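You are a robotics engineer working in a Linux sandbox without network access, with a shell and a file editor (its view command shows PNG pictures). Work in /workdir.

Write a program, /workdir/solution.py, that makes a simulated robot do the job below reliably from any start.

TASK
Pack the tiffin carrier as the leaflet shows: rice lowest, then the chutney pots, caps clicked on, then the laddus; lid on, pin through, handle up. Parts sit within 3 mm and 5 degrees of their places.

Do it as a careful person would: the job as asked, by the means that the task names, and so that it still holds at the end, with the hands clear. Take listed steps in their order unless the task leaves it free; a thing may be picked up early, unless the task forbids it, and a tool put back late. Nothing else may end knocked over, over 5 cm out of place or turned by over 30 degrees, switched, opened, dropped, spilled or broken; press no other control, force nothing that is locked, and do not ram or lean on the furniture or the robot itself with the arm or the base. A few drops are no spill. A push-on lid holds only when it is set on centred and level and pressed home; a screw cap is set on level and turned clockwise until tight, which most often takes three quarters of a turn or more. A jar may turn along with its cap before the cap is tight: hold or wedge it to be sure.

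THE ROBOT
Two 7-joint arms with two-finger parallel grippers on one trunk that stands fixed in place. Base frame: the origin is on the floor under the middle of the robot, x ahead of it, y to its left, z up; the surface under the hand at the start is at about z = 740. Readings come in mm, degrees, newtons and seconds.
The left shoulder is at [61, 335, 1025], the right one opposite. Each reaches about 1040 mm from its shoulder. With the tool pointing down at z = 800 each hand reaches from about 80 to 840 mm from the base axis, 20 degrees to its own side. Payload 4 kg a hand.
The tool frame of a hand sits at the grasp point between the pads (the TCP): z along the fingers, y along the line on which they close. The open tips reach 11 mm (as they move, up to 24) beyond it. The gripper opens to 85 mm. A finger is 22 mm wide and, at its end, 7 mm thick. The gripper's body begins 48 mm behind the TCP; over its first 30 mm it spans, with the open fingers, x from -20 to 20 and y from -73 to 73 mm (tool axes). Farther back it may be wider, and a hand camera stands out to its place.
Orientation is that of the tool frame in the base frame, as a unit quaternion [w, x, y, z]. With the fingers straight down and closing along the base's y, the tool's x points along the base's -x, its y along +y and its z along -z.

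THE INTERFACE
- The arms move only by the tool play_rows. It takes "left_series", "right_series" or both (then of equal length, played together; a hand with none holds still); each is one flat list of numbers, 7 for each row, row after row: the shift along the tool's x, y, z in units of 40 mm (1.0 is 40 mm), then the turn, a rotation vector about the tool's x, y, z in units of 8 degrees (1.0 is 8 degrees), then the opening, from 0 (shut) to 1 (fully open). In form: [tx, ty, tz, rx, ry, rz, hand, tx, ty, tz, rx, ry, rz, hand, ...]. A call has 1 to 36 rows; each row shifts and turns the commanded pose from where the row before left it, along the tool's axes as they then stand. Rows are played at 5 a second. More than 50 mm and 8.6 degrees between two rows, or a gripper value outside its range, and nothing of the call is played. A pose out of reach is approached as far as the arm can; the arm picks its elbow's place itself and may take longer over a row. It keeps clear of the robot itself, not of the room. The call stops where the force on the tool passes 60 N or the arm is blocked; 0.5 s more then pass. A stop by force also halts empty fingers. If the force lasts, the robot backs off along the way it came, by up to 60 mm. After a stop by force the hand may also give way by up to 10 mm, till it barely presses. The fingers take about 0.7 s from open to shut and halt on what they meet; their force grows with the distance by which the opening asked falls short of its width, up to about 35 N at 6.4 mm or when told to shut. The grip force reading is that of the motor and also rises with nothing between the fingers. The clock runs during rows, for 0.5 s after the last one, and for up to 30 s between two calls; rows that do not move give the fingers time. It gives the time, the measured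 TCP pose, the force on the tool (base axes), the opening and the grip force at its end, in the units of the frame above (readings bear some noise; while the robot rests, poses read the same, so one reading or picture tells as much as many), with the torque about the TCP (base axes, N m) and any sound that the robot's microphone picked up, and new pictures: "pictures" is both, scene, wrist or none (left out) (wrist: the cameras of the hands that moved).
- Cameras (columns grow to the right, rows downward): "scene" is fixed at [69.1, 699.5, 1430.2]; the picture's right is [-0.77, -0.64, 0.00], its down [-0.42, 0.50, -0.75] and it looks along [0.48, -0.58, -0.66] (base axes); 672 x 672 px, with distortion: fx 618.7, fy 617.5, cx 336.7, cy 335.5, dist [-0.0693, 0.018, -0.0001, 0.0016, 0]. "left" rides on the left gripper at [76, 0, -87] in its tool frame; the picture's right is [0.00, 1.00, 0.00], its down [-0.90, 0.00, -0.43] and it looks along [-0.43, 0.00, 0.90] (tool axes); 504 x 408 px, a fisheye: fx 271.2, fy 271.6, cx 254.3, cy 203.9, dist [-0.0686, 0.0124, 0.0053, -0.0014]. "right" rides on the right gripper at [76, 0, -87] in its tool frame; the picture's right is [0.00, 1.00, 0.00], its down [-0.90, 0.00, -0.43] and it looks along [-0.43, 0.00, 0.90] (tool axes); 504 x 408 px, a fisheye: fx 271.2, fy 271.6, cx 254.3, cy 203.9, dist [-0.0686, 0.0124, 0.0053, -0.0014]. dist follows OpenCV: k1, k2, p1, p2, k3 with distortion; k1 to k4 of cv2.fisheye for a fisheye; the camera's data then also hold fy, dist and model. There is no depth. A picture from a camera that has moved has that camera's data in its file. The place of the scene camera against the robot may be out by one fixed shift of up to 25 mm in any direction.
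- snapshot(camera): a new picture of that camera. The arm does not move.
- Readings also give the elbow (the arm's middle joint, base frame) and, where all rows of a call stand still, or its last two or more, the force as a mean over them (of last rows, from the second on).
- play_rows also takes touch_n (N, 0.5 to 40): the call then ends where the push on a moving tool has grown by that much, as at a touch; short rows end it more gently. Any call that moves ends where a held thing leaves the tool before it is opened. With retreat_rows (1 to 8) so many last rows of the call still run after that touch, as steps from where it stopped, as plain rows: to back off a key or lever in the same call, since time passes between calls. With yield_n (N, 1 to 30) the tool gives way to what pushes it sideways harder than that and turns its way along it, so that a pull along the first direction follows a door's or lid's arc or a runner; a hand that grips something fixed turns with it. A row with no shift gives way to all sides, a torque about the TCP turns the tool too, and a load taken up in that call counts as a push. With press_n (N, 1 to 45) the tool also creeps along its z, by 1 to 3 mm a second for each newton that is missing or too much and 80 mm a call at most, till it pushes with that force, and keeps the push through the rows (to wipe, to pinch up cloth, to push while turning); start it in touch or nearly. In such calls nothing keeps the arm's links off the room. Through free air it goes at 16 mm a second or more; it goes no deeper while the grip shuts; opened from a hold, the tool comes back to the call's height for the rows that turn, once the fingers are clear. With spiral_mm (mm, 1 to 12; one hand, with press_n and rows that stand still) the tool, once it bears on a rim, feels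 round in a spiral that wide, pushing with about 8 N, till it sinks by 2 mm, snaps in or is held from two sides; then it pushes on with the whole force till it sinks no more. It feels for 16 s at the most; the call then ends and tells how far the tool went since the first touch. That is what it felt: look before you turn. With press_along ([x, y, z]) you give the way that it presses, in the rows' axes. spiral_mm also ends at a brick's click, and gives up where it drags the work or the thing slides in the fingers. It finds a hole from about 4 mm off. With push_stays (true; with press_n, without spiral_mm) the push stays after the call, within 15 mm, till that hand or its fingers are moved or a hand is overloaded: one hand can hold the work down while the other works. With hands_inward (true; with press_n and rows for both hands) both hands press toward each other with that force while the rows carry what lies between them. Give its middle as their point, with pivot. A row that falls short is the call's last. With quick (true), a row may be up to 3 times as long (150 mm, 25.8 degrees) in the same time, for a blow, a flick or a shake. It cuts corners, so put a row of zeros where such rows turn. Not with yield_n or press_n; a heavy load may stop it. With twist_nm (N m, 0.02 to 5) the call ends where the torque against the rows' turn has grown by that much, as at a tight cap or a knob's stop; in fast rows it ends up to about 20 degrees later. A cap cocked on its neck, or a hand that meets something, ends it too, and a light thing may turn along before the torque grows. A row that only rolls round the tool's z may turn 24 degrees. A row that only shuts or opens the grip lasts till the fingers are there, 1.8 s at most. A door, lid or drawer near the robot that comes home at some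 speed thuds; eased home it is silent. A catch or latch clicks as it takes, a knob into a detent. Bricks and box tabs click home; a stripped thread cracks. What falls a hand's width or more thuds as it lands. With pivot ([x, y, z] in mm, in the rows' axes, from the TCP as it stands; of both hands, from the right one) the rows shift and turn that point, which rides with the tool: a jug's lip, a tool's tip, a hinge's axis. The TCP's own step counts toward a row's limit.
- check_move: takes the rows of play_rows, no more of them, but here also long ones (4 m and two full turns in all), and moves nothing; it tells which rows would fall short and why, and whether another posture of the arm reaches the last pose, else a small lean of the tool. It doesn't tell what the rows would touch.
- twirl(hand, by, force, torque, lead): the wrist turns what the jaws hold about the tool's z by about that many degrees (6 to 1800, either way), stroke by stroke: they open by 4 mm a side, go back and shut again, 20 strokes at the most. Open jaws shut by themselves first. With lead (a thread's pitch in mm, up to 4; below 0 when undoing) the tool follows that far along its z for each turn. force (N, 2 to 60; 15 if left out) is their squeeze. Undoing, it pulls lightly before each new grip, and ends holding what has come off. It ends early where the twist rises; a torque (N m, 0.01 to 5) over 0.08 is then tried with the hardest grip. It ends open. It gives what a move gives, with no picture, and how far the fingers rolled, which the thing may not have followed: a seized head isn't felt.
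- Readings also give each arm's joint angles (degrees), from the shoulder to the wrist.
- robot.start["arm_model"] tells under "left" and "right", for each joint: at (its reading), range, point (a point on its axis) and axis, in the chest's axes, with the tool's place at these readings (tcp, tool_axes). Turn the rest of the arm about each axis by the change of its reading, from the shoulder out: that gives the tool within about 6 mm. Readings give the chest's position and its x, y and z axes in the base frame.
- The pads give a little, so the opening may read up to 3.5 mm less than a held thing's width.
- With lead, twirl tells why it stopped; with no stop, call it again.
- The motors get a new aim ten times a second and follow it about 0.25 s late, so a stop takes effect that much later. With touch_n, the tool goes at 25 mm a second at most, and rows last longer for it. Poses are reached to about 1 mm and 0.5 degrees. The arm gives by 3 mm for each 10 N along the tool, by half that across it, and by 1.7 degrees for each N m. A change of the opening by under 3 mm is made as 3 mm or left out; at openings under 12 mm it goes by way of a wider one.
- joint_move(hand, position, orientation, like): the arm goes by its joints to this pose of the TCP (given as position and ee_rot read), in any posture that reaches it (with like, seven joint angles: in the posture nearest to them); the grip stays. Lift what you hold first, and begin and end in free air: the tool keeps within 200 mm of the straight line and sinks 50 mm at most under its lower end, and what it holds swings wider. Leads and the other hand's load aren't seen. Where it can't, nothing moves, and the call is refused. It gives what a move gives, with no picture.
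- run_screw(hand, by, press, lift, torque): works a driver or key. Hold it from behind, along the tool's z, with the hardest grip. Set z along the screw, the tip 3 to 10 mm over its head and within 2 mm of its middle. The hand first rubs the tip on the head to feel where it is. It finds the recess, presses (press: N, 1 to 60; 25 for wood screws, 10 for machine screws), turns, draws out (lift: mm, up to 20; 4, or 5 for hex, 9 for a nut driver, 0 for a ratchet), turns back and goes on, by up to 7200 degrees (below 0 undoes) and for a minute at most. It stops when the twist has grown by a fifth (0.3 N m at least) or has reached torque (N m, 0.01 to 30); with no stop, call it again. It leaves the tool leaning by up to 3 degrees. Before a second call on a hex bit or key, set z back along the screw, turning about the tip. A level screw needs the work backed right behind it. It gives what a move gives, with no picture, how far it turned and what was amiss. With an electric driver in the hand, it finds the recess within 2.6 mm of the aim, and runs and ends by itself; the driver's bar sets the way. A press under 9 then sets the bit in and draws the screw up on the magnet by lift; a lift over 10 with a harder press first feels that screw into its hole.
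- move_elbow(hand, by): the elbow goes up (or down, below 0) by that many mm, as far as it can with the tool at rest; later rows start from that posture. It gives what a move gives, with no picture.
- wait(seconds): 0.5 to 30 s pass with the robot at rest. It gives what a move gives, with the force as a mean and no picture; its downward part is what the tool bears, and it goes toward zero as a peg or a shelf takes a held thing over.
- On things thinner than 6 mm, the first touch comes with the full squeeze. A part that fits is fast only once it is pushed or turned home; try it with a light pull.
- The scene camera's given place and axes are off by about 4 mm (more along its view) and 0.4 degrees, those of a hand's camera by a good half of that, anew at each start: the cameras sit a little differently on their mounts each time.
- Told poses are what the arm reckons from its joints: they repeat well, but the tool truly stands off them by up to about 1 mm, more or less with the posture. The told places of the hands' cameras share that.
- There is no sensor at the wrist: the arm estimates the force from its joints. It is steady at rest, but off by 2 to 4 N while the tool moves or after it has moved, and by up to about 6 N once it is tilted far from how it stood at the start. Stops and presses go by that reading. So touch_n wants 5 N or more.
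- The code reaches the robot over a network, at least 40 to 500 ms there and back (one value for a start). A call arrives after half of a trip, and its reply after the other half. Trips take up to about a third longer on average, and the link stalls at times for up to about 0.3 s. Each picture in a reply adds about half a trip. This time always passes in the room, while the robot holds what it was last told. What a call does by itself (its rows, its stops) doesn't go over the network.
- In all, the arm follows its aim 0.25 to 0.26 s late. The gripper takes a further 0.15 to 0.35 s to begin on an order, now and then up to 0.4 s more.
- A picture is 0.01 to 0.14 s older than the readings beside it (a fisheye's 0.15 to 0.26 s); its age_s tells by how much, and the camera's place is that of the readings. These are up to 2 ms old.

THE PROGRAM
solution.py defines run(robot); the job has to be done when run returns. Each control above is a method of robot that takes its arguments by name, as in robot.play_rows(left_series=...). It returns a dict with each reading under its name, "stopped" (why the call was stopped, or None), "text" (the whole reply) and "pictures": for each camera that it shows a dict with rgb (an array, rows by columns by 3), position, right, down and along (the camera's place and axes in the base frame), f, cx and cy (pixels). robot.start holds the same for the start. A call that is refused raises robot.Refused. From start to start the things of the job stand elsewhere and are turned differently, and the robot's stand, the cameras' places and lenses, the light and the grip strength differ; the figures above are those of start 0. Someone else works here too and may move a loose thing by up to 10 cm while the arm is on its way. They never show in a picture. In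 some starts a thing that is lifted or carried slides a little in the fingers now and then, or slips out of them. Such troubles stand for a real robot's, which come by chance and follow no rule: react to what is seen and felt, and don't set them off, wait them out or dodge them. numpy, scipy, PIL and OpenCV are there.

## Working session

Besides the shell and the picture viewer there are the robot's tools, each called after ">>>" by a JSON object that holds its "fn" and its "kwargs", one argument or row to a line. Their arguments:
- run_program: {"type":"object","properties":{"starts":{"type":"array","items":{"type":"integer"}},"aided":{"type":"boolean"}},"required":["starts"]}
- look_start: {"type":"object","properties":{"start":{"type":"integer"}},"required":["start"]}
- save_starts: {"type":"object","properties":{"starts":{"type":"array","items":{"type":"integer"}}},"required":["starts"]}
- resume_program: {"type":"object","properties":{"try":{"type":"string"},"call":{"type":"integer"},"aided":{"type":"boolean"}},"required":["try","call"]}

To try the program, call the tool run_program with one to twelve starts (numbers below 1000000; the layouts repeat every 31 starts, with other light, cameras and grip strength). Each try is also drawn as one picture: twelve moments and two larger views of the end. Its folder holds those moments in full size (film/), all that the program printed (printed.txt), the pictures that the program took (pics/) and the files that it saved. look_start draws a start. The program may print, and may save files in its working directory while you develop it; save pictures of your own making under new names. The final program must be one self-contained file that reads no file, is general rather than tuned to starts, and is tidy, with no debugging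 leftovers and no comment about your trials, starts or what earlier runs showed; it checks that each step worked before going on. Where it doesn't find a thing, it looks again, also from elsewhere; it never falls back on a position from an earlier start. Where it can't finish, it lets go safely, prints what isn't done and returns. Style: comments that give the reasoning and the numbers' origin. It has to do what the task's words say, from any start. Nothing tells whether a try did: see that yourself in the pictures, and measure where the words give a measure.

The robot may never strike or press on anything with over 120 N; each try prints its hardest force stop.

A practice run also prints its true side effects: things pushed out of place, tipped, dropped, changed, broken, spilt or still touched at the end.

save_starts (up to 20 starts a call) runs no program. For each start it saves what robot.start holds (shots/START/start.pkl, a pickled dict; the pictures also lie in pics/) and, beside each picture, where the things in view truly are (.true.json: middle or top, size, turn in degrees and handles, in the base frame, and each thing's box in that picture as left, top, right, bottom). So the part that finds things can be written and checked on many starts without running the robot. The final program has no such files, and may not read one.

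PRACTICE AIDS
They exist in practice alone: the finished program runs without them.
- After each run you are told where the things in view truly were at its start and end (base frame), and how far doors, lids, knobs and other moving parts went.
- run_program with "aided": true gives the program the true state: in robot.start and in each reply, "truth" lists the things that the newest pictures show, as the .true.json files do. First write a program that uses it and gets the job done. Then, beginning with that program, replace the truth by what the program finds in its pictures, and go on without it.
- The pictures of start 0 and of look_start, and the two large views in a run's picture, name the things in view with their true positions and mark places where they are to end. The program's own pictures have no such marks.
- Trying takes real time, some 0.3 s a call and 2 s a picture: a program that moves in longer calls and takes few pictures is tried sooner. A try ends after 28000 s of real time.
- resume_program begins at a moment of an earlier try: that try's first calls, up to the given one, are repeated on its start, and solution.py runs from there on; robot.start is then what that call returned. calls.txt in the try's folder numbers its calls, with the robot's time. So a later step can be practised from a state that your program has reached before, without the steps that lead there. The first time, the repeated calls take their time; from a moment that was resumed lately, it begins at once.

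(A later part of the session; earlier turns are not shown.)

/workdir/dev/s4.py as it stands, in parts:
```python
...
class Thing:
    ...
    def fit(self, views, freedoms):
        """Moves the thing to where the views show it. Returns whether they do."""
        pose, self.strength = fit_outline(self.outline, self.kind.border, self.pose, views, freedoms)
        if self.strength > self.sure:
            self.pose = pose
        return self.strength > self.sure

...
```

>>> {"fn": "run_program", "kwargs": {
  "starts": [17,19,20,21,22,23],
  "aided": true
}}

```text
start 17: the program ran to its end; ended at 4511 s after 1753 calls; force stops 0; side effects: none; picture: runs/035_start17/film.png
truly, at the start (base frame, mm): tiffin frame middle [482.0, 83.0, 843.0], turned -17.0 degrees; rice tier middle [459.0, 300.0, 767.0], turned -111.0 degrees; tiffin tier middle [717.0, 97.0, 767.0], turned -168.0 degrees; tiffin tier middle [656.0, 384.0, 767.0], turned 114.0 degrees; chutney pot middle [523.0, -50.0, 755.0], turned -90.0 degrees; chutney pot middle [485.0, -346.0, 755.0], turned 149.0 degrees; chutney pot middle [477.0, -161.0, 755.0], turned 49.0 degrees; laddu middle [658.0, 236.0, 759.0], turned 46.0 degrees; laddu middle [581.0, -110.0, 759.0], turned -167.0 degrees; laddu middle [583.0, -342.0, 759.0], turned 39.0 degrees; laddu middle [590.0, -224.0, 759.0], turned 80.0 degrees; tiffin lid middle [461.0, 526.0, 755.0], turned 19.0 degrees; locking pin middle [809.0, -94.0, 746.0], turned 128.0 degrees; blue pot cap middle [439.0, -73.0, 745.0], turned -16.0 degrees; blue pot cap middle [674.0, -364.0, 745.0], turned 173.0 degrees; blue pot cap middle [437.0, -257.0, 745.0], turned 92.0 degrees
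truly, at the end (base frame, mm): tiffin frame middle [479.0, 93.0, 843.0], turned -60.0 degrees; rice tier middle [480.0, 93.0, 770.0], turned -137.0 degrees; tiffin tier middle [482.0, 93.0, 820.0], turned -118.0 degrees; tiffin tier middle [588.0, -228.0, 767.0], turned -113.0 degrees; laddu middle [547.0, -207.0, 765.0], turned 128.0 degrees; laddu middle [581.0, -110.0, 759.0], turned -167.0 degrees; laddu middle [624.0, -257.0, 765.0], turned 86.0 degrees; laddu middle [625.0, -200.0, 765.0], turned -143.0 degrees; tiffin lid middle [461.0, 526.0, 755.0], turned 19.0 degrees; locking pin middle [809.0, -94.0, 746.0], turned 128.0 degrees; blue pot cap middle [481.0, 57.0, 827.0], turned 123.0 degrees; blue pot cap middle [445.0, 103.0, 827.0], turned -2.0 degrees; blue pot cap middle [513.0, 112.0, 827.0], turned -93.0 degrees
flipped
the left arm was stopped in row 6 (left hand): the held thing left the tool
the right arm was stopped in row 8 (right hand): the held thing left the tool
the right arm was stopped in row 7 (right hand): the held thing left the tool
dropped
dropped
the right arm was stopped in row 6 (right hand): the held thing left the tool
dropped
the right arm was stopped in row 11 (right hand): the held thing left the tool
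dropped
the fingers missed the laddu
not found: laddu
the tier is not at its place
the laddu can't be stood upright
the fingers missed the laddu
the fingers missed the laddu
the fingers missed the laddu
the fingers missed the laddu
the fingers missed the laddu
the laddu can't be stood upright
Not done: tier, laddu, laddu, laddu, laddu, lid, pin, handle
ric1.4 tie1.0t1 gre0.5 red2.0 whi1.1 cap2.5 cap8.6 cap2.1 tie1.0 lad1.4 lad0.5 real 3115s

start 19: the program ran to its end; ended at 2813 s after 1221 calls; force stops 0; side effects: none; picture: runs/035_start19/film.png
truly, at the start (base frame, mm): tiffin frame middle [536.0, 0.0, 843.0], turned 0.0 degrees; rice tier middle [475.0, 174.0, 767.0], turned -80.0 degrees; tiffin tier middle [682.0, 184.0, 767.0], turned -85.0 degrees; tiffin tier middle [649.0, 376.0, 767.0], turned -100.0 degrees; chutney pot middle [436.0, -124.0, 755.0], turned 177.0 degrees; chutney pot middle [612.0, -402.0, 755.0], turned 158.0 degrees; chutney pot middle [438.0, -389.0, 755.0], turned 132.0 degrees; laddu middle [489.0, -477.0, 759.0], turned 91.0 degrees; laddu middle [720.0, -69.0, 759.0], turned -122.0 degrees; laddu middle [600.0, -140.0, 759.0], turned 160.0 degrees; laddu middle [852.0, -141.0, 759.0], turned -75.0 degrees; tiffin lid middle [463.0, 365.0, 755.0], turned -86.0 degrees; locking pin middle [540.0, -266.0, 746.0], turned 20.0 degrees; blue pot cap middle [678.0, 6.0, 745.0], turned -172.0 degrees; blue pot cap middle [467.0, -247.0, 745.0], turned -76.0 degrees; blue pot cap middle [528.0, -362.0, 745.0], turned -110.0 degrees
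truly, at the end (base frame, mm): tiffin frame middle [519.0, -2.0, 843.0], turned -62.0 degrees; rice tier middle [520.0, -2.0, 770.0], turned -96.0 degrees; tiffin tier middle [519.0, -2.0, 870.0], turned 149.0 degrees; tiffin lid middle [519.0, -2.0, 908.0], turned -94.0 degrees; locking pin middle [518.0, -2.0, 927.0], turned -62.0 degrees
the green pot is no longer where it was
the left arm was stopped in row 7 (left hand): the held thing left the tool
dropped
the right arm was stopped in row 14 (right hand): the held thing left the tool
dropped
dropped
dropped
the left arm was stopped in row 9 (left hand): the held thing left the tool
the right arm was stopped in row 8 (right hand): the held thing left the tool
the right arm was stopped in row 11 (right hand): the held thing left the tool
ric0.0 tie1.0 gre2.5 red0.3 whi0.9 cap2.1 cap1.3 cap0.9 tie1.4 lad1.5 lad0.7 lad0.7 lad0.8 lid1.0 pin1.4 real 2186s

start 20: the program ran to its end; ended at 3006 s after 1156 calls; force stops 0; side effects: none; picture: runs/035_start20/film.png
truly, at the start (base frame, mm): tiffin frame middle [564.0, 107.0, 843.0], turned -92.0 degrees; rice tier middle [479.0, 332.0, 767.0], turned -78.0 degrees; tiffin tier middle [663.0, 281.0, 767.0], turned -97.0 degrees; tiffin tier middle [653.0, 475.0, 767.0], turned -97.0 degrees; chutney pot middle [429.0, 53.0, 755.0], turned 128.0 degrees; chutney pot middle [564.0, -78.0, 755.0], turned 81.0 degrees; chutney pot middle [864.0, -147.0, 755.0], turned 179.0 degrees; laddu middle [423.0, -84.0, 759.0], turned -131.0 degrees; laddu middle [647.0, -269.0, 759.0], turned -33.0 degrees; laddu middle [784.0, -34.0, 759.0], turned 27.0 degrees; laddu middle [559.0, -262.0, 759.0], turned 137.0 degrees; tiffin lid middle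 [471.0, 558.0, 755.0], turned 109.0 degrees; locking pin middle [627.0, -12.0, 746.0], turned -5.0 degrees; blue pot cap middle [621.0, -379.0, 745.0], turned 7.0 degrees; blue pot cap middle [534.0, -168.0, 745.0], turned 2.0 degrees; blue pot cap middle [488.0, -313.0, 745.0], turned -88.0 degrees
truly, at the end (base frame, mm): tiffin frame middle [509.0, 124.0, 843.0], turned -72.0 degrees; rice tier middle [509.0, 124.0, 771.0], turned 126.0 degrees; tiffin tier middle [510.0, 123.0, 870.0], turned 49.0 degrees; tiffin tier middle [510.0, 123.0, 820.0], turned 23.0 degrees; tiffin lid middle [510.0, 124.0, 908.0], turned -178.0 degrees; locking pin middle [509.0, 123.0, 927.0], turned -71.0 degrees
truly, parts that move: tiffin handle turns from -100 (shut) to 0 (open) degrees: -100 at the start, -100 to 0.9 on the way, 0.9 at the end
flipped
dropped
dropped
the right arm was stopped in row 10 (right hand): the held thing left the tool
the left arm was stopped in row 6 (left hand): the held thing left the tool
dropped
ric0.0 tie0.0 gre1.3 red1.8 whi0.7 cap1.5 cap1.2 cap0.7 tie1.0 lad0.9 lad0.4 lad1.3 lad1.3 lid1.4 pin0.0 real 2238s

start 21: the program ran to its end; ended at 1034 s after 401 calls; force stops 1, the hardest at 70 N; side effects: none; picture: runs/035_start21/film.png
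truly, at the start (base frame, mm): tiffin frame middle [659.0, 60.0, 843.0], turned 93.0 degrees; rice tier middle [521.0, 257.0, 767.0], turned -89.0 degrees; tiffin tier middle [700.0, 238.0, 767.0], turned -84.0 degrees; tiffin tier middle [704.0, 411.0, 767.0], turned -91.0 degrees; chutney pot middle [563.0, -83.0, 755.0], turned -44.0 degrees; chutney pot middle [603.0, -194.0, 755.0], turned -79.0 degrees; chutney pot middle [715.0, -361.0, 755.0], turned 85.0 degrees; laddu middle [834.0, -136.0, 759.0], turned 31.0 degrees; laddu middle [531.0, 63.0, 759.0], turned 129.0 degrees; laddu middle [501.0, -308.0, 759.0], turned 160.0 degrees; laddu middle [860.0, -249.0, 759.0], turned -15.0 degrees; tiffin lid middle [496.0, 480.0, 755.0], turned 56.0 degrees; locking pin middle [864.0, 5.0, 746.0], turned 141.0 degrees; blue pot cap middle [471.0, -77.0, 745.0], turned -81.0 degrees; blue pot cap middle [583.0, -295.0, 745.0], turned -92.0 degrees; blue pot cap middle [469.0, -186.0, 745.0], turned -162.0 degrees
truly, at the end (base frame, mm): tiffin frame middle [648.0, -28.0, 843.0], turned 83.0 degrees; rice tier middle [521.0, 257.0, 767.0], turned -89.0 degrees; tiffin tier middle [700.0, 238.0, 767.0], turned -84.0 degrees; tiffin tier middle [704.0, 411.0, 767.0], turned -91.0 degrees; chutney pot middle [545.0, -42.0, 755.0], turned -57.0 degrees; chutney pot middle [603.0, -194.0, 755.0], turned -79.0 degrees; chutney pot middle [715.0, -361.0, 755.0], turned 85.0 degrees; laddu middle [531.0, 63.0, 759.0], turned 129.0 degrees; laddu middle [501.0, -308.0, 759.0], turned 160.0 degrees; laddu middle [860.0, -249.0, 759.0], turned -15.0 degrees; tiffin lid middle [496.0, 480.0, 755.0], turned 56.0 degrees; locking pin middle [864.0, 5.0, 746.0], turned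 141.0 degrees; blue pot cap middle [471.0, -77.0, 745.0], turned -81.0 degrees; blue pot cap middle [583.0, -295.0, 745.0], turned -92.0 degrees; blue pot cap middle [469.0, -186.0, 745.0], turned -162.0 degrees
flipped
the right arm was stopped in row 10 (right hand): the force on the tool passed its limit at 70 N (the readings are from after the stop)
the green pot is in the way
the green pot is in the way
the green pot is in the way
the green pot is in the way
the green pot is in the way
the green pot is in the way
the green pot is in the way
the green pot is in the way
the green pot is in the way
Not done: rice tier, tier, green pot, red pot, white pot, cap, cap, cap, tier, laddu, laddu, laddu, laddu, lid, pin, handle
 real 773s

start 22: the program ran to its end; ended at 2698 s after 1150 calls; force stops 0; side effects: none; picture: runs/035_start22/film.png
truly, at the start (base frame, mm): tiffin frame middle [559.0, -74.0, 843.0], turned 176.0 degrees; rice tier middle [477.0, 135.0, 767.0], turned -74.0 degrees; tiffin tier middle [657.0, 145.0, 767.0], turned -96.0 degrees; tiffin tier middle [652.0, 329.0, 767.0], turned -83.0 degrees; chutney pot middle [424.0, -48.0, 755.0], turned -117.0 degrees; chutney pot middle [461.0, -562.0, 755.0], turned 169.0 degrees; chutney pot middle [514.0, -402.0, 755.0], turned -105.0 degrees; laddu middle [592.0, -242.0, 759.0], turned -90.0 degrees; laddu middle [740.0, -59.0, 759.0], turned -100.0 degrees; laddu middle [737.0, -131.0, 759.0], turned 105.0 degrees; laddu middle [660.0, -530.0, 759.0], turned 22.0 degrees; tiffin lid middle [474.0, 344.0, 755.0], turned -89.0 degrees; locking pin middle [789.0, -448.0, 757.0], turned -175.0 degrees; blue pot cap middle [487.0, -202.0, 745.0], turned 127.0 degrees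; blue pot cap middle [543.0, -566.0, 745.0], turned 63.0 degrees; blue pot cap middle [768.0, -432.0, 746.0], turned -101.0 degrees
truly, at the end (base frame, mm): tiffin frame middle [572.0, -68.0, 843.0], turned -84.0 degrees; rice tier middle [572.0, -68.0, 770.0], turned 128.0 degrees; tiffin tier middle [573.0, -67.0, 820.0], turned -122.0 degrees; tiffin tier middle [572.0, -67.0, 870.0], turned 49.0 degrees; tiffin lid middle [572.0, -67.0, 908.0], turned -28.0 degrees; locking pin middle [571.0, -68.0, 927.0], turned -83.0 degrees
the white pot is no longer where it was
dropped
dropped
the right arm was stopped in row 9 (right hand): the held thing left the tool
dropped
the left arm was stopped in row 9 (left hand): the held thing left the tool
dropped
ric1.0 tie1.0 gre1.1 red2.1 whi0.4 cap1.1 cap1.5 cap1.4 tie1.0 lad1.2 lad0.8 lad1.1 lad2.2 lid0.0 pin0.0 real 2091s

start 23: the program ran to its end; ended at 2768 s after 1102 calls; force stops 0; side effects: none; picture: runs/035_start23/film.png
truly, at the start (base frame, mm): tiffin frame middle [599.0, 65.0, 843.0], turned -81.0 degrees; rice tier middle [474.0, 275.0, 767.0], turned -73.0 degrees; tiffin tier middle [650.0, 238.0, 767.0], turned -93.0 degrees; tiffin tier middle [650.0, 405.0, 767.0], turned -90.0 degrees; chutney pot middle [478.0, -193.0, 755.0], turned -31.0 degrees; chutney pot middle [425.0, 131.0, 755.0], turned 58.0 degrees; chutney pot middle [586.0, -163.0, 755.0], turned -117.0 degrees; laddu middle [571.0, -310.0, 759.0], turned 76.0 degrees; laddu middle [817.0, 17.0, 759.0], turned 49.0 degrees; laddu middle [489.0, -374.0, 759.0], turned -58.0 degrees; laddu middle [415.0, -376.0, 759.0], turned 34.0 degrees; tiffin lid middle [466.0, 538.0, 755.0], turned -119.0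 degrees; locking pin middle [773.0, -197.0, 746.0], turned -135.0 degrees; blue pot cap middle [528.0, -79.0, 745.0], turned -174.0 degrees; blue pot cap middle [672.0, -351.0, 745.0], turned -75.0 degrees; blue pot cap middle [488.0, -297.0, 745.0], turned -75.0 degrees
truly, at the end (base frame, mm): tiffin frame middle [570.0, 50.0, 843.0], turned -81.0 degrees; rice tier middle [571.0, 48.0, 770.0], turned -156.0 degrees; tiffin tier middle [572.0, 50.0, 870.0], turned 53.0 degrees; tiffin tier middle [571.0, 50.0, 820.0], turned 46.0 degrees; tiffin lid middle [570.0, 50.0, 908.0], turned -55.0 degrees; locking pin middle [571.0, 49.0, 927.0], turned -80.0 degrees
flipped
dropped
dropped
dropped
dropped
ric1.4 tie0.0 gre1.2 red1.9 whi2.1 cap1.0 cap1.0 cap0.1 tie0.0 lad0.8 lad0.8 lad0.6 lad0.6 lid0.0 pin2.2 real 2148s
```

```bash
cd /workdir/dev
cat > dv.sh <<'EOF'
#!/bin/bash
# dv.sh RUN from to : short dev log
awk -v a=$2 -v b=$3 '{n=substr($1,2)+0} n>=a && n<=b' /workdir/runs/$1/dev.txt | grep -v "${4:-  fit.*[^L]$\|  look \|set_down\|^#[0-9]* survey\|put_down\|  close\|TEXT\| leave \|overview\| pack }" | sed "s/ t=[0-9]* real=[0-9]*//; s/array//g; s/TROUBLE \[.*'\([a-z_]*\)', '\([a-z_]*\)'\]/TROUBLE \1.\2/" | cut -c1-${W:-140}
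EOF
chmod +x dv.sh; ./dv.sh 035_start21 0 200; echo; ./dv.sh 035_start17 850 1753 | head -70
```

```text
#54   survey moved [] missing [] odd 0
#54 PLAN {'drops': {3: 70.0, 6: 30.0, 11: 30.0, 8: 25.0}}
#54 FLIP green pot 90
#54 TURN green pot 90 right [563.7 -82.4] lean20 
#69 TROUBLE run.run h280 flipped
#101   survey moved [('green pot', ([545., -42.]))] missing [] odd 0
#109   examine green pot [545.4 -41.7] 3 Thing s0.48 tilt=0 z0 e[-0.3  0.3  0. ]
#109 take green pot  right [544.7 -41.7] lean25 
#113 TROUBLE _t.reach h148 the right arm was stopped in row 10 (right hand): the force on the tool passed its limit at 70 N (the readings ar
#148   survey moved [('green pot', ([545., -42.]))] missing [] odd 0
#155   examine green pot [543.7 -43.3] 2 Thing s0.48 tilt=0 z0 e[0.2 0.1 0. ]
#155 TROUBLE run._prepare h84 the green pot is in the way
#187   survey moved [] missing [] odd 0
#187 TROUBLE run._prepare None the green pot is in the way

#862   inspect 8 seen[ 1.  -0.4] TRUE tier off[1.4 0.4] foot0.4 tilt0
#862   inspect 8 seen[ 1.  -0.4] TRUE tier off[1.4 0.4] foot0.4 tilt0
#862 nudge tier t=2094
#873   inspect 8 seen[0.2 0.3] TRUE tier off[-0.9  0.5] foot0.4 tilt0
#875 take laddu  right [ 583.1 -342.4] lean20 
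#897   inspect 9 seen[-1.  -0.9] TRUE laddu off[-0.1  0.5] foot0.0 tilt0
#897   inspect 9 seen[-1.  -0.8] TRUE laddu off[-0.1  0.5] foot0.0 tilt0
#897 nudge laddu t=2174
#909   inspect 9 seen[0.2 0.3] TRUE laddu off[0.4 1.4] foot0.0 tilt0
#909 take laddu  right [ 590.7 -224.7] lean20 
#930   inspect 10 seen[1.7 0.4] TRUE laddu off[1.4 1.1] foot0.0 tilt0
#930   inspect 9 seen[0.  0.4] TRUE laddu off[0.4 1.4] foot0.0 tilt0
#930   inspect 10 seen[1.8 0.3] TRUE laddu off[1.4 1.1] foot0.0 tilt0
#930 nudge laddu t=2243
#940   inspect 9 seen[-0.   0.4] TRUE laddu off[0.4 1.4] foot0.0 tilt0
#940   inspect 10 seen[-0.5 -0.1] TRUE laddu off[-0.5 -0.1] foot0.0 tilt0
#940 take laddu  right [657.3 236.2] lean20 
#957 DROP laddu 100.0
#958 TROUBLE run.step h280 dropped
#991   survey moved [] missing ['laddu'] odd 5
#999   inspect 9 seen[-0.1  0.7] TRUE laddu off[0.4 1.4] foot0.0 tilt0
#999   inspect 10 seen[-0.6 -0.3] TRUE laddu off[-0.5 -0.1] foot0.0 tilt0
#999   examine laddu [478.8  93.4] 4 Fallen s0.50 tilt=0 z124 e[-0.8  0.5 -3.9]
#1001 take laddu 0 right [433.2  91.5] lean0 
#1027   examine laddu [ 546. -205.] 3 Thing s0.41 tilt=0 z0 e[ 0.5 -0.6 -6. ]
#1037   fit laddu h280 s0.01 d[0. 0. 0.] e[-63.6 193.7 109. ] FAIL
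#1037   inspect laddu NOT SEEN
#1037   fit laddu h280 s0.00 d[0. 0. 0.] e[-63.6 193.7 109. ] FAIL
#1037   inspect laddu NOT SEEN
#1037   fit laddu h279 s0.01 d[0. 0. 0.] e[-63.6 193.7 109. ] FAIL
#1037   inspect laddu NOT SEEN
#1037   fit laddu h280 s0.01 d[0. 0. 0.] e[-63.6 193.7 109. ] FAIL
#1037   inspect laddu NOT SEEN
#1037   fit laddu h280 s0.02 d[0. 0. 0.] e[-92.7 242.7 109. ] FAIL
#1037   inspect laddu NOT SEEN
#1037   fit laddu h280 s0.00 d[0. 0. 0.] e[-92.7 242.7 109. ] FAIL
#1037   inspect laddu NOT SEEN
#1037   fit laddu h279 s0.01 d[0. 0. 0.] e[-92.7 242.7 109. ] FAIL
#1037   inspect laddu NOT SEEN
#1037   fit laddu h280 s0.01 d[0. 0. 0.] e[-92.7 242.7 109. ] FAIL
#1037   inspect laddu NOT SEEN
#1037   examine laddu [478.3  93.8] 4 Fallen s0.20 tilt=135 z127 e[-138.4  221.1  107.7]
#1039 take laddu 135 right [442.6 111.1] lean15 
#1050 TROUBLE h.close h142 the fingers missed the laddu
#1086   survey moved [] missing ['laddu'] odd 5
#1094   fit laddu h280 s0.01 d[0. 0. 0.] e[-92.5 242.6 109. ] FAIL
#1094   inspect laddu NOT SEEN
#1094   fit laddu h280 s0.00 d[0. 0. 0.] e[-92.5 242.6 109. ] FAIL
#1094   inspect laddu NOT SEEN
#1094   fit laddu h280 s0.00 d[0. 0. 0.] e[-92.5 242.6 109. ] FAIL
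#1094   inspect laddu NOT SEEN
#1094   fit laddu h279 s0.01 d[0. 0. 0.] e[-92.5 242.6 109. ] FAIL
#1094   inspect laddu NOT SEEN
#1094   examine laddu [478.6  93.6] 4 None
#1094   examine laddu [478.6  93.6] 4 None
#1102   examine laddu [537. 638.] 3 None
#1106   fit laddu h86 s0.06 d[0. 0. 0.] e[ 382.  -241.    -2.7] FAIL
#1106   examine laddu [ 990. -502.] 1 None
#1116   examine laddu [543. 209.] 3 None
#1127   examine laddu [ 839.  -160.9] 3 None
#1136   examine laddu [453. 293.] 3 None
#1136 TROUBLE run.run h110 not found: laddu
#1168   survey moved [] missing ['laddu'] odd 5
#1170   fit tier h280 s0.08 d[0. 0. 0.] e[-2.3 -1.2 50.1] FAIL
#1170   fit tier h280 s0.20 d[0. 0. 0.] e[-2.3 -1.2 50.1] FAIL
#1170   inspect tier NOT SEEN
#1173   fit tier h280 s0.05 d[0. 0. 0.] e[-2.3 -1.1 50.1] FAIL
#1173   fit tier h280 s0.19 d[0. 0. 0.] e[-2.3 -1.1 50.1] FAIL
#1173   inspect tier NOT SEEN
#1176   fit tier h280 s0.08 d[0. 0. 0.] e[-2.4 -1.3 50.1] FAIL
```

```bash
cd /workdir/dev; ls; wc -l s1.py s2.py s3.py s4.py s5.py s6.py dbg.py; cat mk2.sh; cat dv.sh; ls /workdir
```

```text
bak27
bak31
bak33
bak34
base.py
cache
cal.py
cal020.pkl
col.py
dbg.py
dv.sh
e1.py
e10.py
e11.py
e12.py
e13.py
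e14.py
e15.py
e16.py
e17.py
e18.py
e19.py
e2.py
e20.py
e21.py
e3.py
e4.py
e5.py
e6.py
e7.py
e7lib.py
e8.py
e9.py
ed.py
gr.py
hand_prof.pkl
hand_rows.pkl
lay.py
ld.py
ld2.py
ld3.py
lg.py
lint.py
m1.py
mk.sh
mk2.sh
o1.txt
o2.txt
p1.py
p10.py
p11.py
p12.py
p13.py
p14.py
p15.py
p2.py
p3.py
p4.py
p5.py
p6.py
p7.py
p8.py
p9.py
plan1.py
plan2.py
plan3.py
plan4.py
plan5.py
rect.py
s1.py
s1_old.py
s2.py
s2_old.py
s3.py
s3_old.py
s4.py
s5.py
s6.py
s6_024.py
s6_025.py
show.py
sim.py
sol33.py
sol_025.py
st1.py
st2.py
t1.py
t10.py
t11.py
t12.py
t13.py
t14.py
t2.py
t20.py
t21.py
t22.py
t23.py
t24.py
t25.py
t26.py
t27.py
t28.py
t3.py
t30.py
t31.py
t32.py
t33.py
t34.py
t35.py
t36.py
t37.py
t38.py
t39.py
t4.py
t40.py
t41.py
t42.py
t43.py
t5.py
t6.py
t7.py
t8.py
t9.py
tcases.pkl
tilted.pkl
tl1.py
tl10.py
tl11.py
tl12.py
tl13.py
tl2.py
tl3.py
tl4.py
tl5.py
tl6.py
tl7.py
tl8.py
tl9.py
tr.py
   208 s1.py
   221 s2.py
   269 s3.py
   473 s4.py
   379 s5.py
   725 s6.py
   104 dbg.py
  2379 total
#!/bin/bash
cd /workdir/dev; cat "$@" > /workdir/solution.py
#!/bin/bash
# dv.sh RUN from to : short dev log
awk -v a=$2 -v b=$3 '{n=substr($1,2)+0} n>=a && n<=b' /workdir/runs/$1/dev.txt | grep -v "${4:-  fit.*[^L]$\|  look \|set_down\|^#[0-9]* survey\|put_down\|  close\|TEXT\| leave \|overview\| pack }" | sed "s/ t=[0-9]* real=[0-9]*//; s/array//g; s/TROUBLE \[.*'\([a-z_]*\)', '\([a-z_]*\)'\]/TROUBLE \1.\2/" | cut -c1-${W:-140}
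dev
pics
runs
shots
solution.py
start0
v
```

```bash
cd /workdir/dev; cat s5.py
```

```text
# ---------------------------------------------------------------- planning

Step = namedtuple("Step", "name place")                      # the place of the thing's foot, in frame axes
Hold = namedtuple("Hold", "tool opening width release")      # the tool's pose in the thing's axes; openings
Fitting = namedtuple("Fitting", "hold place entry")          # a way into the frame: from place + entry to place
Stand = namedtuple("Stand", "arm thing hold pose slant")     # a thing's pose at which an arm can take or leave it

POT_SLOTS = {"green pot": 90, "red pot": 210, "white pot": 330}  # as in the leaflet's view from above
STEPS = [Step("rice tier", FLOOR * Z), Step("tier", (FLOOR + PITCH) * Z),
         *(Step(name, polar(36.5, slot, FLOOR + PITCH + TIER_FLOOR)) for name, slot in POT_SLOTS.items()),
         *(Step("cap", polar(36.5, slot, FLOOR + PITCH + TIER_FLOOR + CAP_SEAT)) for slot in POT_SLOTS.values()),
         Step("tier", (FLOOR + 2 * PITCH) * Z),
         *(Step("laddu", polar(40, slot, FLOOR + 2 * PITCH + TIER_FLOOR)) for slot in (45, 135, 225, 315)),
         Step("lid", (FLOOR + 3 * PITCH) * Z), Step("pin", np.array([91.5, 0, HOLE_Z]))]

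# The point that the pads close on, how far it lies behind their tips, the
# opening on the way in, the thing's width there, and the opening to let go.
GRIPS = {"tier": ((0, 67.3, 42), 13, 26, 3.5, 18), "lid": ((0, 0, 25), 8, 50, 27, 45),
         "pot": ((0, 0, 22), 7, 64, 46, 51), "cap": ((0, 0, 8), 3.6, 72, 52.5, 58),
         "laddu": ((0, 0, 20), 8, 60, 39, 46), "frame": ((UPRIGHT_X, -15, 188), 13, 24, 3, 20)}
PAD = 11.0  # half a pad's width
LOW = 6.0   # what could roll off the table if it fell is carried this high, where the way is clear


def make_hold(point, R, depth, opening, width, release):
    """The hold is raised as far as it takes to keep the fingers 1.2 mm off the table."""
    tool = tips_at(point + depth * R[:, 2], R, width)
    lowest = tool.out(hand_balls(round(width))[:, :3])[:, 2].min()
    return Hold(tool.moved(max(1.2 - lowest, 0) * Z), opening, width, release)


def round_hold(shape, lean, side=1):
    point, *sizes = GRIPS[shape]
    return make_hold(np.multiply(point, (1, side, 1)), pointing_down(0, lean), *sizes)


def pin_hold(pin, along, yaw, lean, roll=0):
    """A hold on the head or, further along, on the shaft; the roll is about the pin."""
    pose, depth = pin.pose.moved(-TABLE * Z), 4 if pin.is_flat else 7  # a propped pin's height is 2 mm in doubt
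    sizes = (30, 16.6, 28) if along < 12 else (15, 4.6, 15)
    hold = make_hold(pose.out(along * X), turn(Z, pose.yaw) @ turn(X, roll) @ pointing_down(yaw, lean), depth, *sizes)
    return hold._replace(tool=pose.inverse() @ hold.tool)


def stray_hold(thing, yaw, lean=0, aside=0, depth=8, slack=18):
    """A hold across a fallen thing's diameter or its ends, with the tips below its middle; or None."""
    pose, R = thing.pose.lifted_to(thing.middle), pointing_down(thing.yaw + yaw, lean)
    endwise = abs(R[:, 1] @ pose.R[:, 2]) * (thing.shape != "laddu")
    if not 0.25 < endwise < 0.97:  # within 14 degrees, the jaws turn it square to them
        width = 2 * thing.half if endwise > 0.5 else GRIPS[thing.shape][3]
        hold = make_hold(pose.p + aside * R[:, 0], R, depth, width + slack, width, width + slack)
        return hold._replace(tool=pose.inverse() @ hold.tool)


def table_holds(thing):
    """Holds for moving a thing about on the table, the surest first."""
    shape = thing.shape
    if isinstance(thing, Fallen):
        # It may lie anyhow in a tier, where there is little room, so a wide sample of holds is tried.
        sample = np.random.default_rng().uniform((0, -35, -8, 4, 7), (360, 25, 8, 9, 18), (1000, 5))
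        return filter(None, (stray_hold(thing, *way) for way in chain(product((0, 180, 90, 270), (0, -15)), sample)))
    if shape == "frame":
        # An upright's faces are pinched beside the handle's hinge.
        point, *sizes = GRIPS[shape]
        return [make_hold(np.add(np.multiply(point, (x, 1, 1)), 0.2 * lean * Y), turn(X, lean) @ pointing_down(yaw), *sizes)
                for lean in (0, 20) for x in (1, -1) for yaw in (90, 270)]
    if shape == "pin":
        # A pin that lies far off and across the arm can only be reached with a roll, which the head is too low for.
        ways = [way for way in product((0, 30, 75, 120), (0, 15, -15, 28, -28, 40, -40), (0, 10, -10, 20, -20))
                if way[0] or not way[2]]
        ways.sort(key=lambda way: way[0] / 3 + abs(way[1]) / 2 + 2 * abs(way[2]))
        return [pin_hold(thing, along, yaw, lean, roll) for along, lean, roll in ways for yaw in (0, 180)]
    return [round_hold(shape, lean, side) for lean in (0, -15, -25, 15, -35, 25, -42)
            for side in ((1, -1) if shape == "tier" else (1,))]


def strokes(stand):
    """Pairs of tool poses between which the hand turns a fallen thing from one way of resting to the next.

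    Near the table the hand can lean from -50 to 40 degrees. What lies upside
    down needs all of that; otherwise, after 60 degrees a thing falls the rest.
    """
    thing, p, across = stand.thing, stand.pose.p, stand.pose.R[:, 1]
    tilt, yaw = thing.tilt, heading(across) - 90
    while tilt:
        rest = min(rest for rest in thing.rests if rest >= tilt - 90)
        by = min(tilt - rest, 90 if thing.tilt == 180 else 60)
        before, after = (Fallen(thing.name, p, yaw, t).at(p, yaw) for t in (tilt, tilt - by))
        R = turn(across, by / 2) @ stand.pose.R @ stand.hold.tool.R
        # Leaning pads reach 16 mm below their middle, which is kept 17 mm from a face that is down.
        pads = before.out(max(17 - thing.half, 0) * (-Z if rest else Z))
        start = tips_at(pads + PAD * R[:, 2], R, stand.hold.width)
        yield start, after @ before.inverse() @ start
        tilt = rest


def fittings(step):
    """The ways to bring the step's thing to its place, the roomiest first.

    They were found by testing the hand's shape against the frame, the tier
    and the neighbours; each leaves 3 mm or more. Fingers close along the
    tier's wall, and the wrist leans to the middle to miss the uprights.
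    """
    shape, slot = step.name.split()[-1], heading(step.place)
    if shape == "pin":
        # The lean keeps the hand behind the head and off the upright.
        entry = (UPRIGHT_X + 14 + PIN_TIP - step.place[0]) * X
        return [Fitting(pin_hold(Pin("pin", Pin.lying(Z, 0)), -4, 0, 30), standing(step.place, 180), entry)]
    if shape == "tier":
        # Held on the side away from the handle, with the camera towards one upright or the other.
        ways = [(90 + side * (90 - yaw), lean, side) for side in (-1, 1)
                for yaw, lean in ((12, 0), (-8, -15), (-15, -25), (22, 15), (-28, -35), (25, 25))]
    elif shape == "lid":
        ways = [(yaw, lean, 1) for lean in (0, -15, -25, -35) for yaw in range(0, 360, 45)]
    elif shape == "laddu":
        skew = -8 * np.sign(step.place[0] * step.place[1])
        ways = [(slot + 180 + skew / 2, -20, 1), (slot + 180 + skew, -11, 1), (slot + skew, 11, 1)]
    elif step.place[1] > 0:
        ways = [(slot, 6, 1), (slot + 180, -15, 1), (slot + 180, -25, 1)]
    else:
        ways = [(slot + 180, lean, 1) for lean in (-15, -10, -22)]
    return [Fitting(round_hold(shape, lean, side), standing(step.place, yaw), (FRAME_TOP + 10 - step.place[2]) * Z)
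            for yaw, lean, side in ways]


FITTINGS = [fittings(step) for step in STEPS]


def fitting_ease(arm, frame_pose, fitting):
    tool = fitting.place @ fitting.hold.tool
    return min(arm.ease(frame_pose @ tool), arm.ease(frame_pose @ tool.moved(fitting.entry)))


def handle_grasp(frame_pose, R, raised):
    """The pads hold the handle's 11 mm grip 9 mm behind their tips."""
    return frame_pose @ tips_at(handle_line([90], raised)[0] + 9 * R[:, 2], R, 11)


def handle_ways(arms, frame_pose):
    """Arms and tool axes (in frame axes) that can swing the handle up, the most upright first."""
    for (roll, lean), arm, yaw in product(((0, 0), (20, 0), (-20, 0), (0, 20), (0, -20)), arms, (0, 180)):
        R = turn(X, roll) @ pointing_down(yaw, lean)
        if all(arm.ease(handle_grasp(frame_pose, R, raised).moved(over * Z)) > 1
               for raised, over in ((FOLDED, 0), (FOLDED, 45), (40, 0), (RAISED, 20))):
            yield arm, R


class Scene:
    """What stands on the table, and where the arms can take and leave things."""

    def __init__(self, table, things, arms, setbacks):
        self.table, self.arms, self.fresh = table, arms, True
        self.setbacks = setbacks  # how often the present step has failed
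        self.frame = next(t for t in things if t.name == "frame")
        self.loose = [t for t in things if t is not self.frame]
        self.goal = None  # the frame's pose to be, while it has yet to be put there
        self.fixtures = [posts for posts in (table.rest_posts(things), table.leaflet_posts()) if len(posts)]
        self.odd = []     # places where something small lies that is not known yet
        self.inside = []  # the small things that are packed in the top tier
        self.give = 0     # how far the fingers may shove those, to get at a stray among them

    def obstacles(self, *but):
        inside = [t.posts() - (0, 0, self.give, self.give) for t in self.inside]
        return self.fixtures + inside + [t.posts() for t in (self.frame, *self.loose) if t not in but]

    def mark_odd_spots(self):
        spots = self.table.spots(KINDS["white pot"]._replace(count=30, colour=None), 24)
        self.odd = [p for p, _ in spots if clearance(np.array([(*p, 0)]), self.obstacles()) > 10][:5]

    def spots_around(self, p, reach):
        """Where near a place a small thing may rest: on the table, or up on something low."""
        spots = np.vstack([level_grid(p - reach, p + reach, 4, TABLE + z).reshape(-1, 3) for z in (0, 8)])
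        posts = np.vstack([t.posts() for t in (self.frame, *self.loose)])
        return spots[(cdist(spots[:, :2], posts[:, :2]) > posts[:, 3]).all(1)]

    def check_around(self, thing, view):
        """A neighbour that has left its place may now stand in the hand's way."""
        for other in () if self.fresh else self.loose:
            if other is not thing and apart(other.pose.p, thing.pose.p) < 170 + other.kind.radius \
                    and other.in_view(view, 0.6) and not other.refit([view], 4):
                inside = other.pose.out(other.outline[:, :3] * (0.7, 0.7, 1))
                if view.sample(view.shares["table"], inside).mean() > 0.2:
                    raise Trouble(f"the {other.name} has been moved")

    def top(self, thing):
        """The TCP's height for carrying the thing. The frame need only clear the tiers, the pin's tip the leaflet."""
        return {"frame": TABLE + 272, "pin": TABLE + 310}.get(thing.shape, CRUISE)

    def least_room(self, thing):
        """The obstacles' shapes have some margin of their own."""
        return 0.5 if self.setbacks > 3 or isinstance(thing, Fallen) else 3

    def room(self, stand, obstacles):
        """The least gap on the way up from a stand. What the load starts on or beside doesn't count."""
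        arm, thing, hold = stand[:3]
        load = placed(hold.tool.inverse(), thing.underside())
        least = 20
        for n, pose in enumerate(arm.ascent(stand.pose @ hold.tool, stand.slant, self.top(thing))):
            least = min(least, clearance(arm.balls(pose, hold.opening), obstacles))
            if n > 2:
                least = min(least, clearance(placed(pose, load), obstacles) + 2)
            if least < self.least_room(thing):
                break
        return least

    def best_stand(self, stands, enough=12):
        """The first of the stands with enough room, else the roomiest that will do, else None."""
        best, most = None, 0
        for stand in stands:
            for slant in (False, True)[:1 + (stand.hold.tool.R[2, 2] > -0.99)]:
                room = self.room(stand._replace(slant=slant), self.obstacles(stand.thing))
                if room > max(most, self.least_room(stand.thing)):
                    best, most = stand._replace(slant=slant), room + 1
                if room >= enough:
                    return best
        return best

    @staticmethod
    def stands(arm, thing, hold, pose, least=1):
        """The stands within reach for a thing at a pose, the easiest first. Round things may be taken from any side."""
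        poses = [standing(pose.p, yaw) for yaw in range(0, 360, 12)] if thing.is_round else [pose]
        rated = [(arm.ease(pose @ hold.tool), n) for n, pose in enumerate(poses)]
        return [Stand(arm, thing, hold, poses[n], False) for ease, n in sorted(rated, reverse=True) if ease > least]

    def in_turn(self, ways):
        """After every second setback, the next of the ways comes first."""
        first = self.setbacks // 2 % len(ways)
        return ways[first:] + ways[:first]

    def usable(self, number):
        return [(arm, fitting) for fitting in self.in_turn(FITTINGS[number]) for arm in self.arms
                if fitting_ease(arm, self.goal or self.frame.pose, fitting) > 0]

    def direct_way(self, number, places):
        """A stand at one of the places (thing, pose) and a fitting that go together, or None."""
        options = [(fitting, stand) for arm, fitting in self.usable(number)
                   for thing, pose in places for stand in self.stands(arm, thing, fitting.hold, pose)]
        stand = self.best_stand(stand for _, stand in options)
        return stand and (stand, next(f for f, s in options if s.hold is stand.hold))

    def gaps(self, obstacles):
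        """For each cell of the table's map, its distance to the nearest obstacle or edge."""
        free = self.table.on_table.copy()
        for x, y, _, radius in chain(*obstacles):
            row, column = self.table.cells(np.array([x, y]))
            cv2.circle(free, (int(column), int(row)), int(radius / self.table.STEP), 0, -1)
        return cv2.distanceTransform(free, cv2.DIST_L2, 5) * self.table.STEP

    def free_poses(self, thing, arm, kept=()):
        """Poses for the thing on free table, roomy ones in the arm's easy reach first."""
        # The hand needs 150 mm round the frame's middle.
        frame = np.array([(*pose.p, 150) for pose in (self.frame.pose, self.goal) if pose])
        gaps = self.gaps([*self.obstacles(thing), frame, [(*p, 30) for p in self.odd], *kept])
        points, rated = self.table.grid[::7, ::7][gaps[::7, ::7] > thing.kind.radius + 12], []
        inside = np.minimum(self.gaps([])[self.table.cells(points)], 130)  # from the edge, what falls could roll off
        for yaw in (0,) if thing.is_round else range(0, 360, 30):
            balls = placed(thing.at(0 * Z, yaw), thing.underside())
            gap = (gaps[self.table.cells(points[:, None] + balls[:, :3])] - balls[:, 3]).min(1)
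            merit = np.minimum(gap, 50) + inside / 4 - np.linalg.norm(points - self.frame.pose.p, axis=1) / 100 \
                - np.abs(np.linalg.norm(flat(points - arm.shoulder), axis=1) - 500) / 8
            rated += [(m, p, yaw) for m, p, g in zip(merit, points, gap) if g > 12]
        rated.sort(key=lambda r: -r[0])
        return (thing.at(p, yaw) for _, p, yaw in rated)

    def free_stand(self, arm, thing, hold, near, kept=(), then=None):
        """Where the arm can leave a thing that it holds, or None.

        The place is near an arm, and fit for the step `then` or for turning the thing upright.
        """
        lying = isinstance(thing, Fallen) and thing.tilt in thing.rests[1:]
        for pose in islice(self.free_poses(thing, near, kept), 1500 if lying else 150):
            stand = self.best_stand(self.stands(arm, thing, hold, pose)[:5])
            if stand and (not lying or self.turning_stand(thing, pose, 5)) \
                    and (then is None or self.direct_way(then, [(thing, pose)])):
                return stand

    def any_stand(self, thing, eases=(1, -3)):
        """A stand to take the thing at all, if need be near the arm's true limits, which lie at an ease of -6."""
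        for least in eases:
            stand = self.best_stand((stand for hold in table_holds(thing) for arm in self.in_turn(self.arms)
                                     for stand in self.stands(arm, thing, hold, thing.pose, least)), enough=8)
            if stand:
                return stand

    def is_clear(self, stand, poses, spare=0):
        """Whether the stand's arm has reach and room at all of the tool poses."""
        arm, thing, hold = stand[:3]
        return all(arm.ease(pose) > spare for pose in poses) \
            and all(clearance(arm.balls(pose, hold.opening), self.obstacles(thing)) > 4 + 2 * spare for pose in poses)

    def turning_stand(self, thing, pose, spare=0):
        """A stand at which an arm can turn a fallen thing upright where it lies, or None."""
        if thing.tilt not in thing.rests[1:] or pose.p[2] > TABLE + thing.middle + 1:
            return None
        if thing.tilt == 180:
            poses, leans = [thing.at(pose.p, yaw) for yaw in range(0, 360, 15)], (-5,)
        else:
            poses, leans = [pose], (-5, -20, 10)
        holds = [stray_hold(thing, yaw, lean) for lean in leans for yaw in (0, 180)]
        for hold, arm, pose in product(holds, self.in_turn(self.arms), poses):
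            stand, ends = Stand(arm, thing, hold, pose, False), []
            if arm.ease(pose @ hold.tool) > spare:
                ends = list(chain(*strokes(stand)))
            if ends and self.is_clear(stand, ends, spare) and self.is_clear(stand, arm.ascent(ends[-1])[1::3], -1) \
                    and self.best_stand([stand]):
                return stand

    def low_way(self, take):
        """The nearest stand for turning a fallen thing upright that it can be taken to just off the table, or None."""
        arm, thing, hold = take[:3]
        load = placed(hold.tool.inverse(), thing.underside())
        for pose in sorted(self.free_poses(thing, arm), key=lambda pose: apart(pose.p, thing.pose.p))[:2000]:
            if arm.ease(pose @ hold.tool) > 1 and self.turning_stand(thing, pose, 5):
                path = arm.legs([(p @ hold.tool).moved(LOW * Z) for p in (take.pose, pose)], 15)
                leave = self.best_stand(self.stands(arm, thing, hold, pose))
                if leave and self.is_clear(take, path, -1) \
                        and all(clearance(placed(p, load), self.obstacles(thing)) > 0 for p in path):
                    return leave

    def way_aside(self, thing, kept=(), then=None):
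        """Stands to take a thing and to leave it on free table, or None."""
        take = self.any_stand(thing)
        packers = [arm for arm, _ in self.usable(then)] if then is not None else []
        if take:
            near = packers[0] if packers and take.arm not in packers else take.arm
            leave = self.free_stand(take.arm, thing, take.hold, near, kept, then)
            return leave and (take, leave)

    def suits(self, frame_pose, least):
        """Whether all steps can be done with the frame there, each by the arm on its things' side."""
        for step, ways in zip(STEPS, FITTINGS):
            alike = [t.pose.p for t in self.loose if t.is_big == (KINDS[step.name].radius > 50)] or [frame_pose.p]
            arm = min(self.arms, key=lambda a: apart(a.shoulder, np.mean(alike, 0)))
            if not any(fitting_ease(arm, frame_pose, fitting) > least for fitting in ways):
                return False
        return any(handle_ways(self.arms, frame_pose))

    def in_the_way(self, p):
        return [t for t in self.loose if clearance(np.array([(*p, 71)]), [t.posts()]) < 12]

    def shuts_in(self, frame_pose, things):
        """Whether the filled frame at a pose would keep the hands from one of the things, as beside the leaflet."""
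        alone = copy(self)
        alone.frame, alone.loose = Frame("frame", frame_pose, 3), []
        alone.fixtures = self.fixtures + [alone.frame.posts() + (0, 0, 6, 6)]
        return any(apart(t.pose.p, frame_pose.p) < 220 and not alone.any_stand(t, (2,)) for t in things)

    def frame_goal(self):
        """The pose for the frame that suits all steps and takes the least work."""
        here, gaps = self.frame.pose, self.gaps(self.fixtures)
        points = np.vstack([here.p, self.table.grid[::5, ::5][gaps[::5, ::5] > 78]])
        cost = np.linalg.norm(points - here.p, axis=1) / 100
        for thing in self.loose:
            posts = thing.posts()
            gap = (cdist(points[:, :2], posts[:, :2]) - posts[:, 3]).min(1) - 71
            # Things in the way must be moved first, and near ones are hard to take.
            cost += (gap < 12) * (6 if thing.is_big else 3) + np.clip((60 - gap) / 30, 0, 1.6)
        yaws = here.yaw + np.array(sorted(range(-180, 180, 10), key=abs))
        for p in points[np.argsort(cost)]:
            # No fitting for the slots nearest to the arm reaches further than 660 mm.
            if min(apart(p, arm.shoulder) for arm in self.arms) < 660:
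                staying = [t for t in self.loose if t not in self.in_the_way(p)]
                for pose in islice((standing(p, yaw) for yaw in yaws if self.suits(standing(p, yaw), 4)), 0, None, 3):
                    if not self.shuts_in(pose, staying):
                        return pose
        raise Trouble("there is no place for the frame within reach")

    def frame_way(self, goal):
        """Stands to take the frame and leave it at the goal, or turned as near to that as one hold allows."""
        takes = [self.best_stand(self.stands(arm, self.frame, hold, self.frame.pose))
                 for hold in table_holds(self.frame) for arm in self.arms]
        for short in sorted(range(-150, 180, 30), key=abs):
            for take in filter(None, takes):
                leave = self.best_stand(self.stands(take.arm, self.frame, take.hold, standing(goal.p, goal.yaw + short)))
                if leave:
                    return take, leave
        raise Trouble("the frame can't be reached")
```

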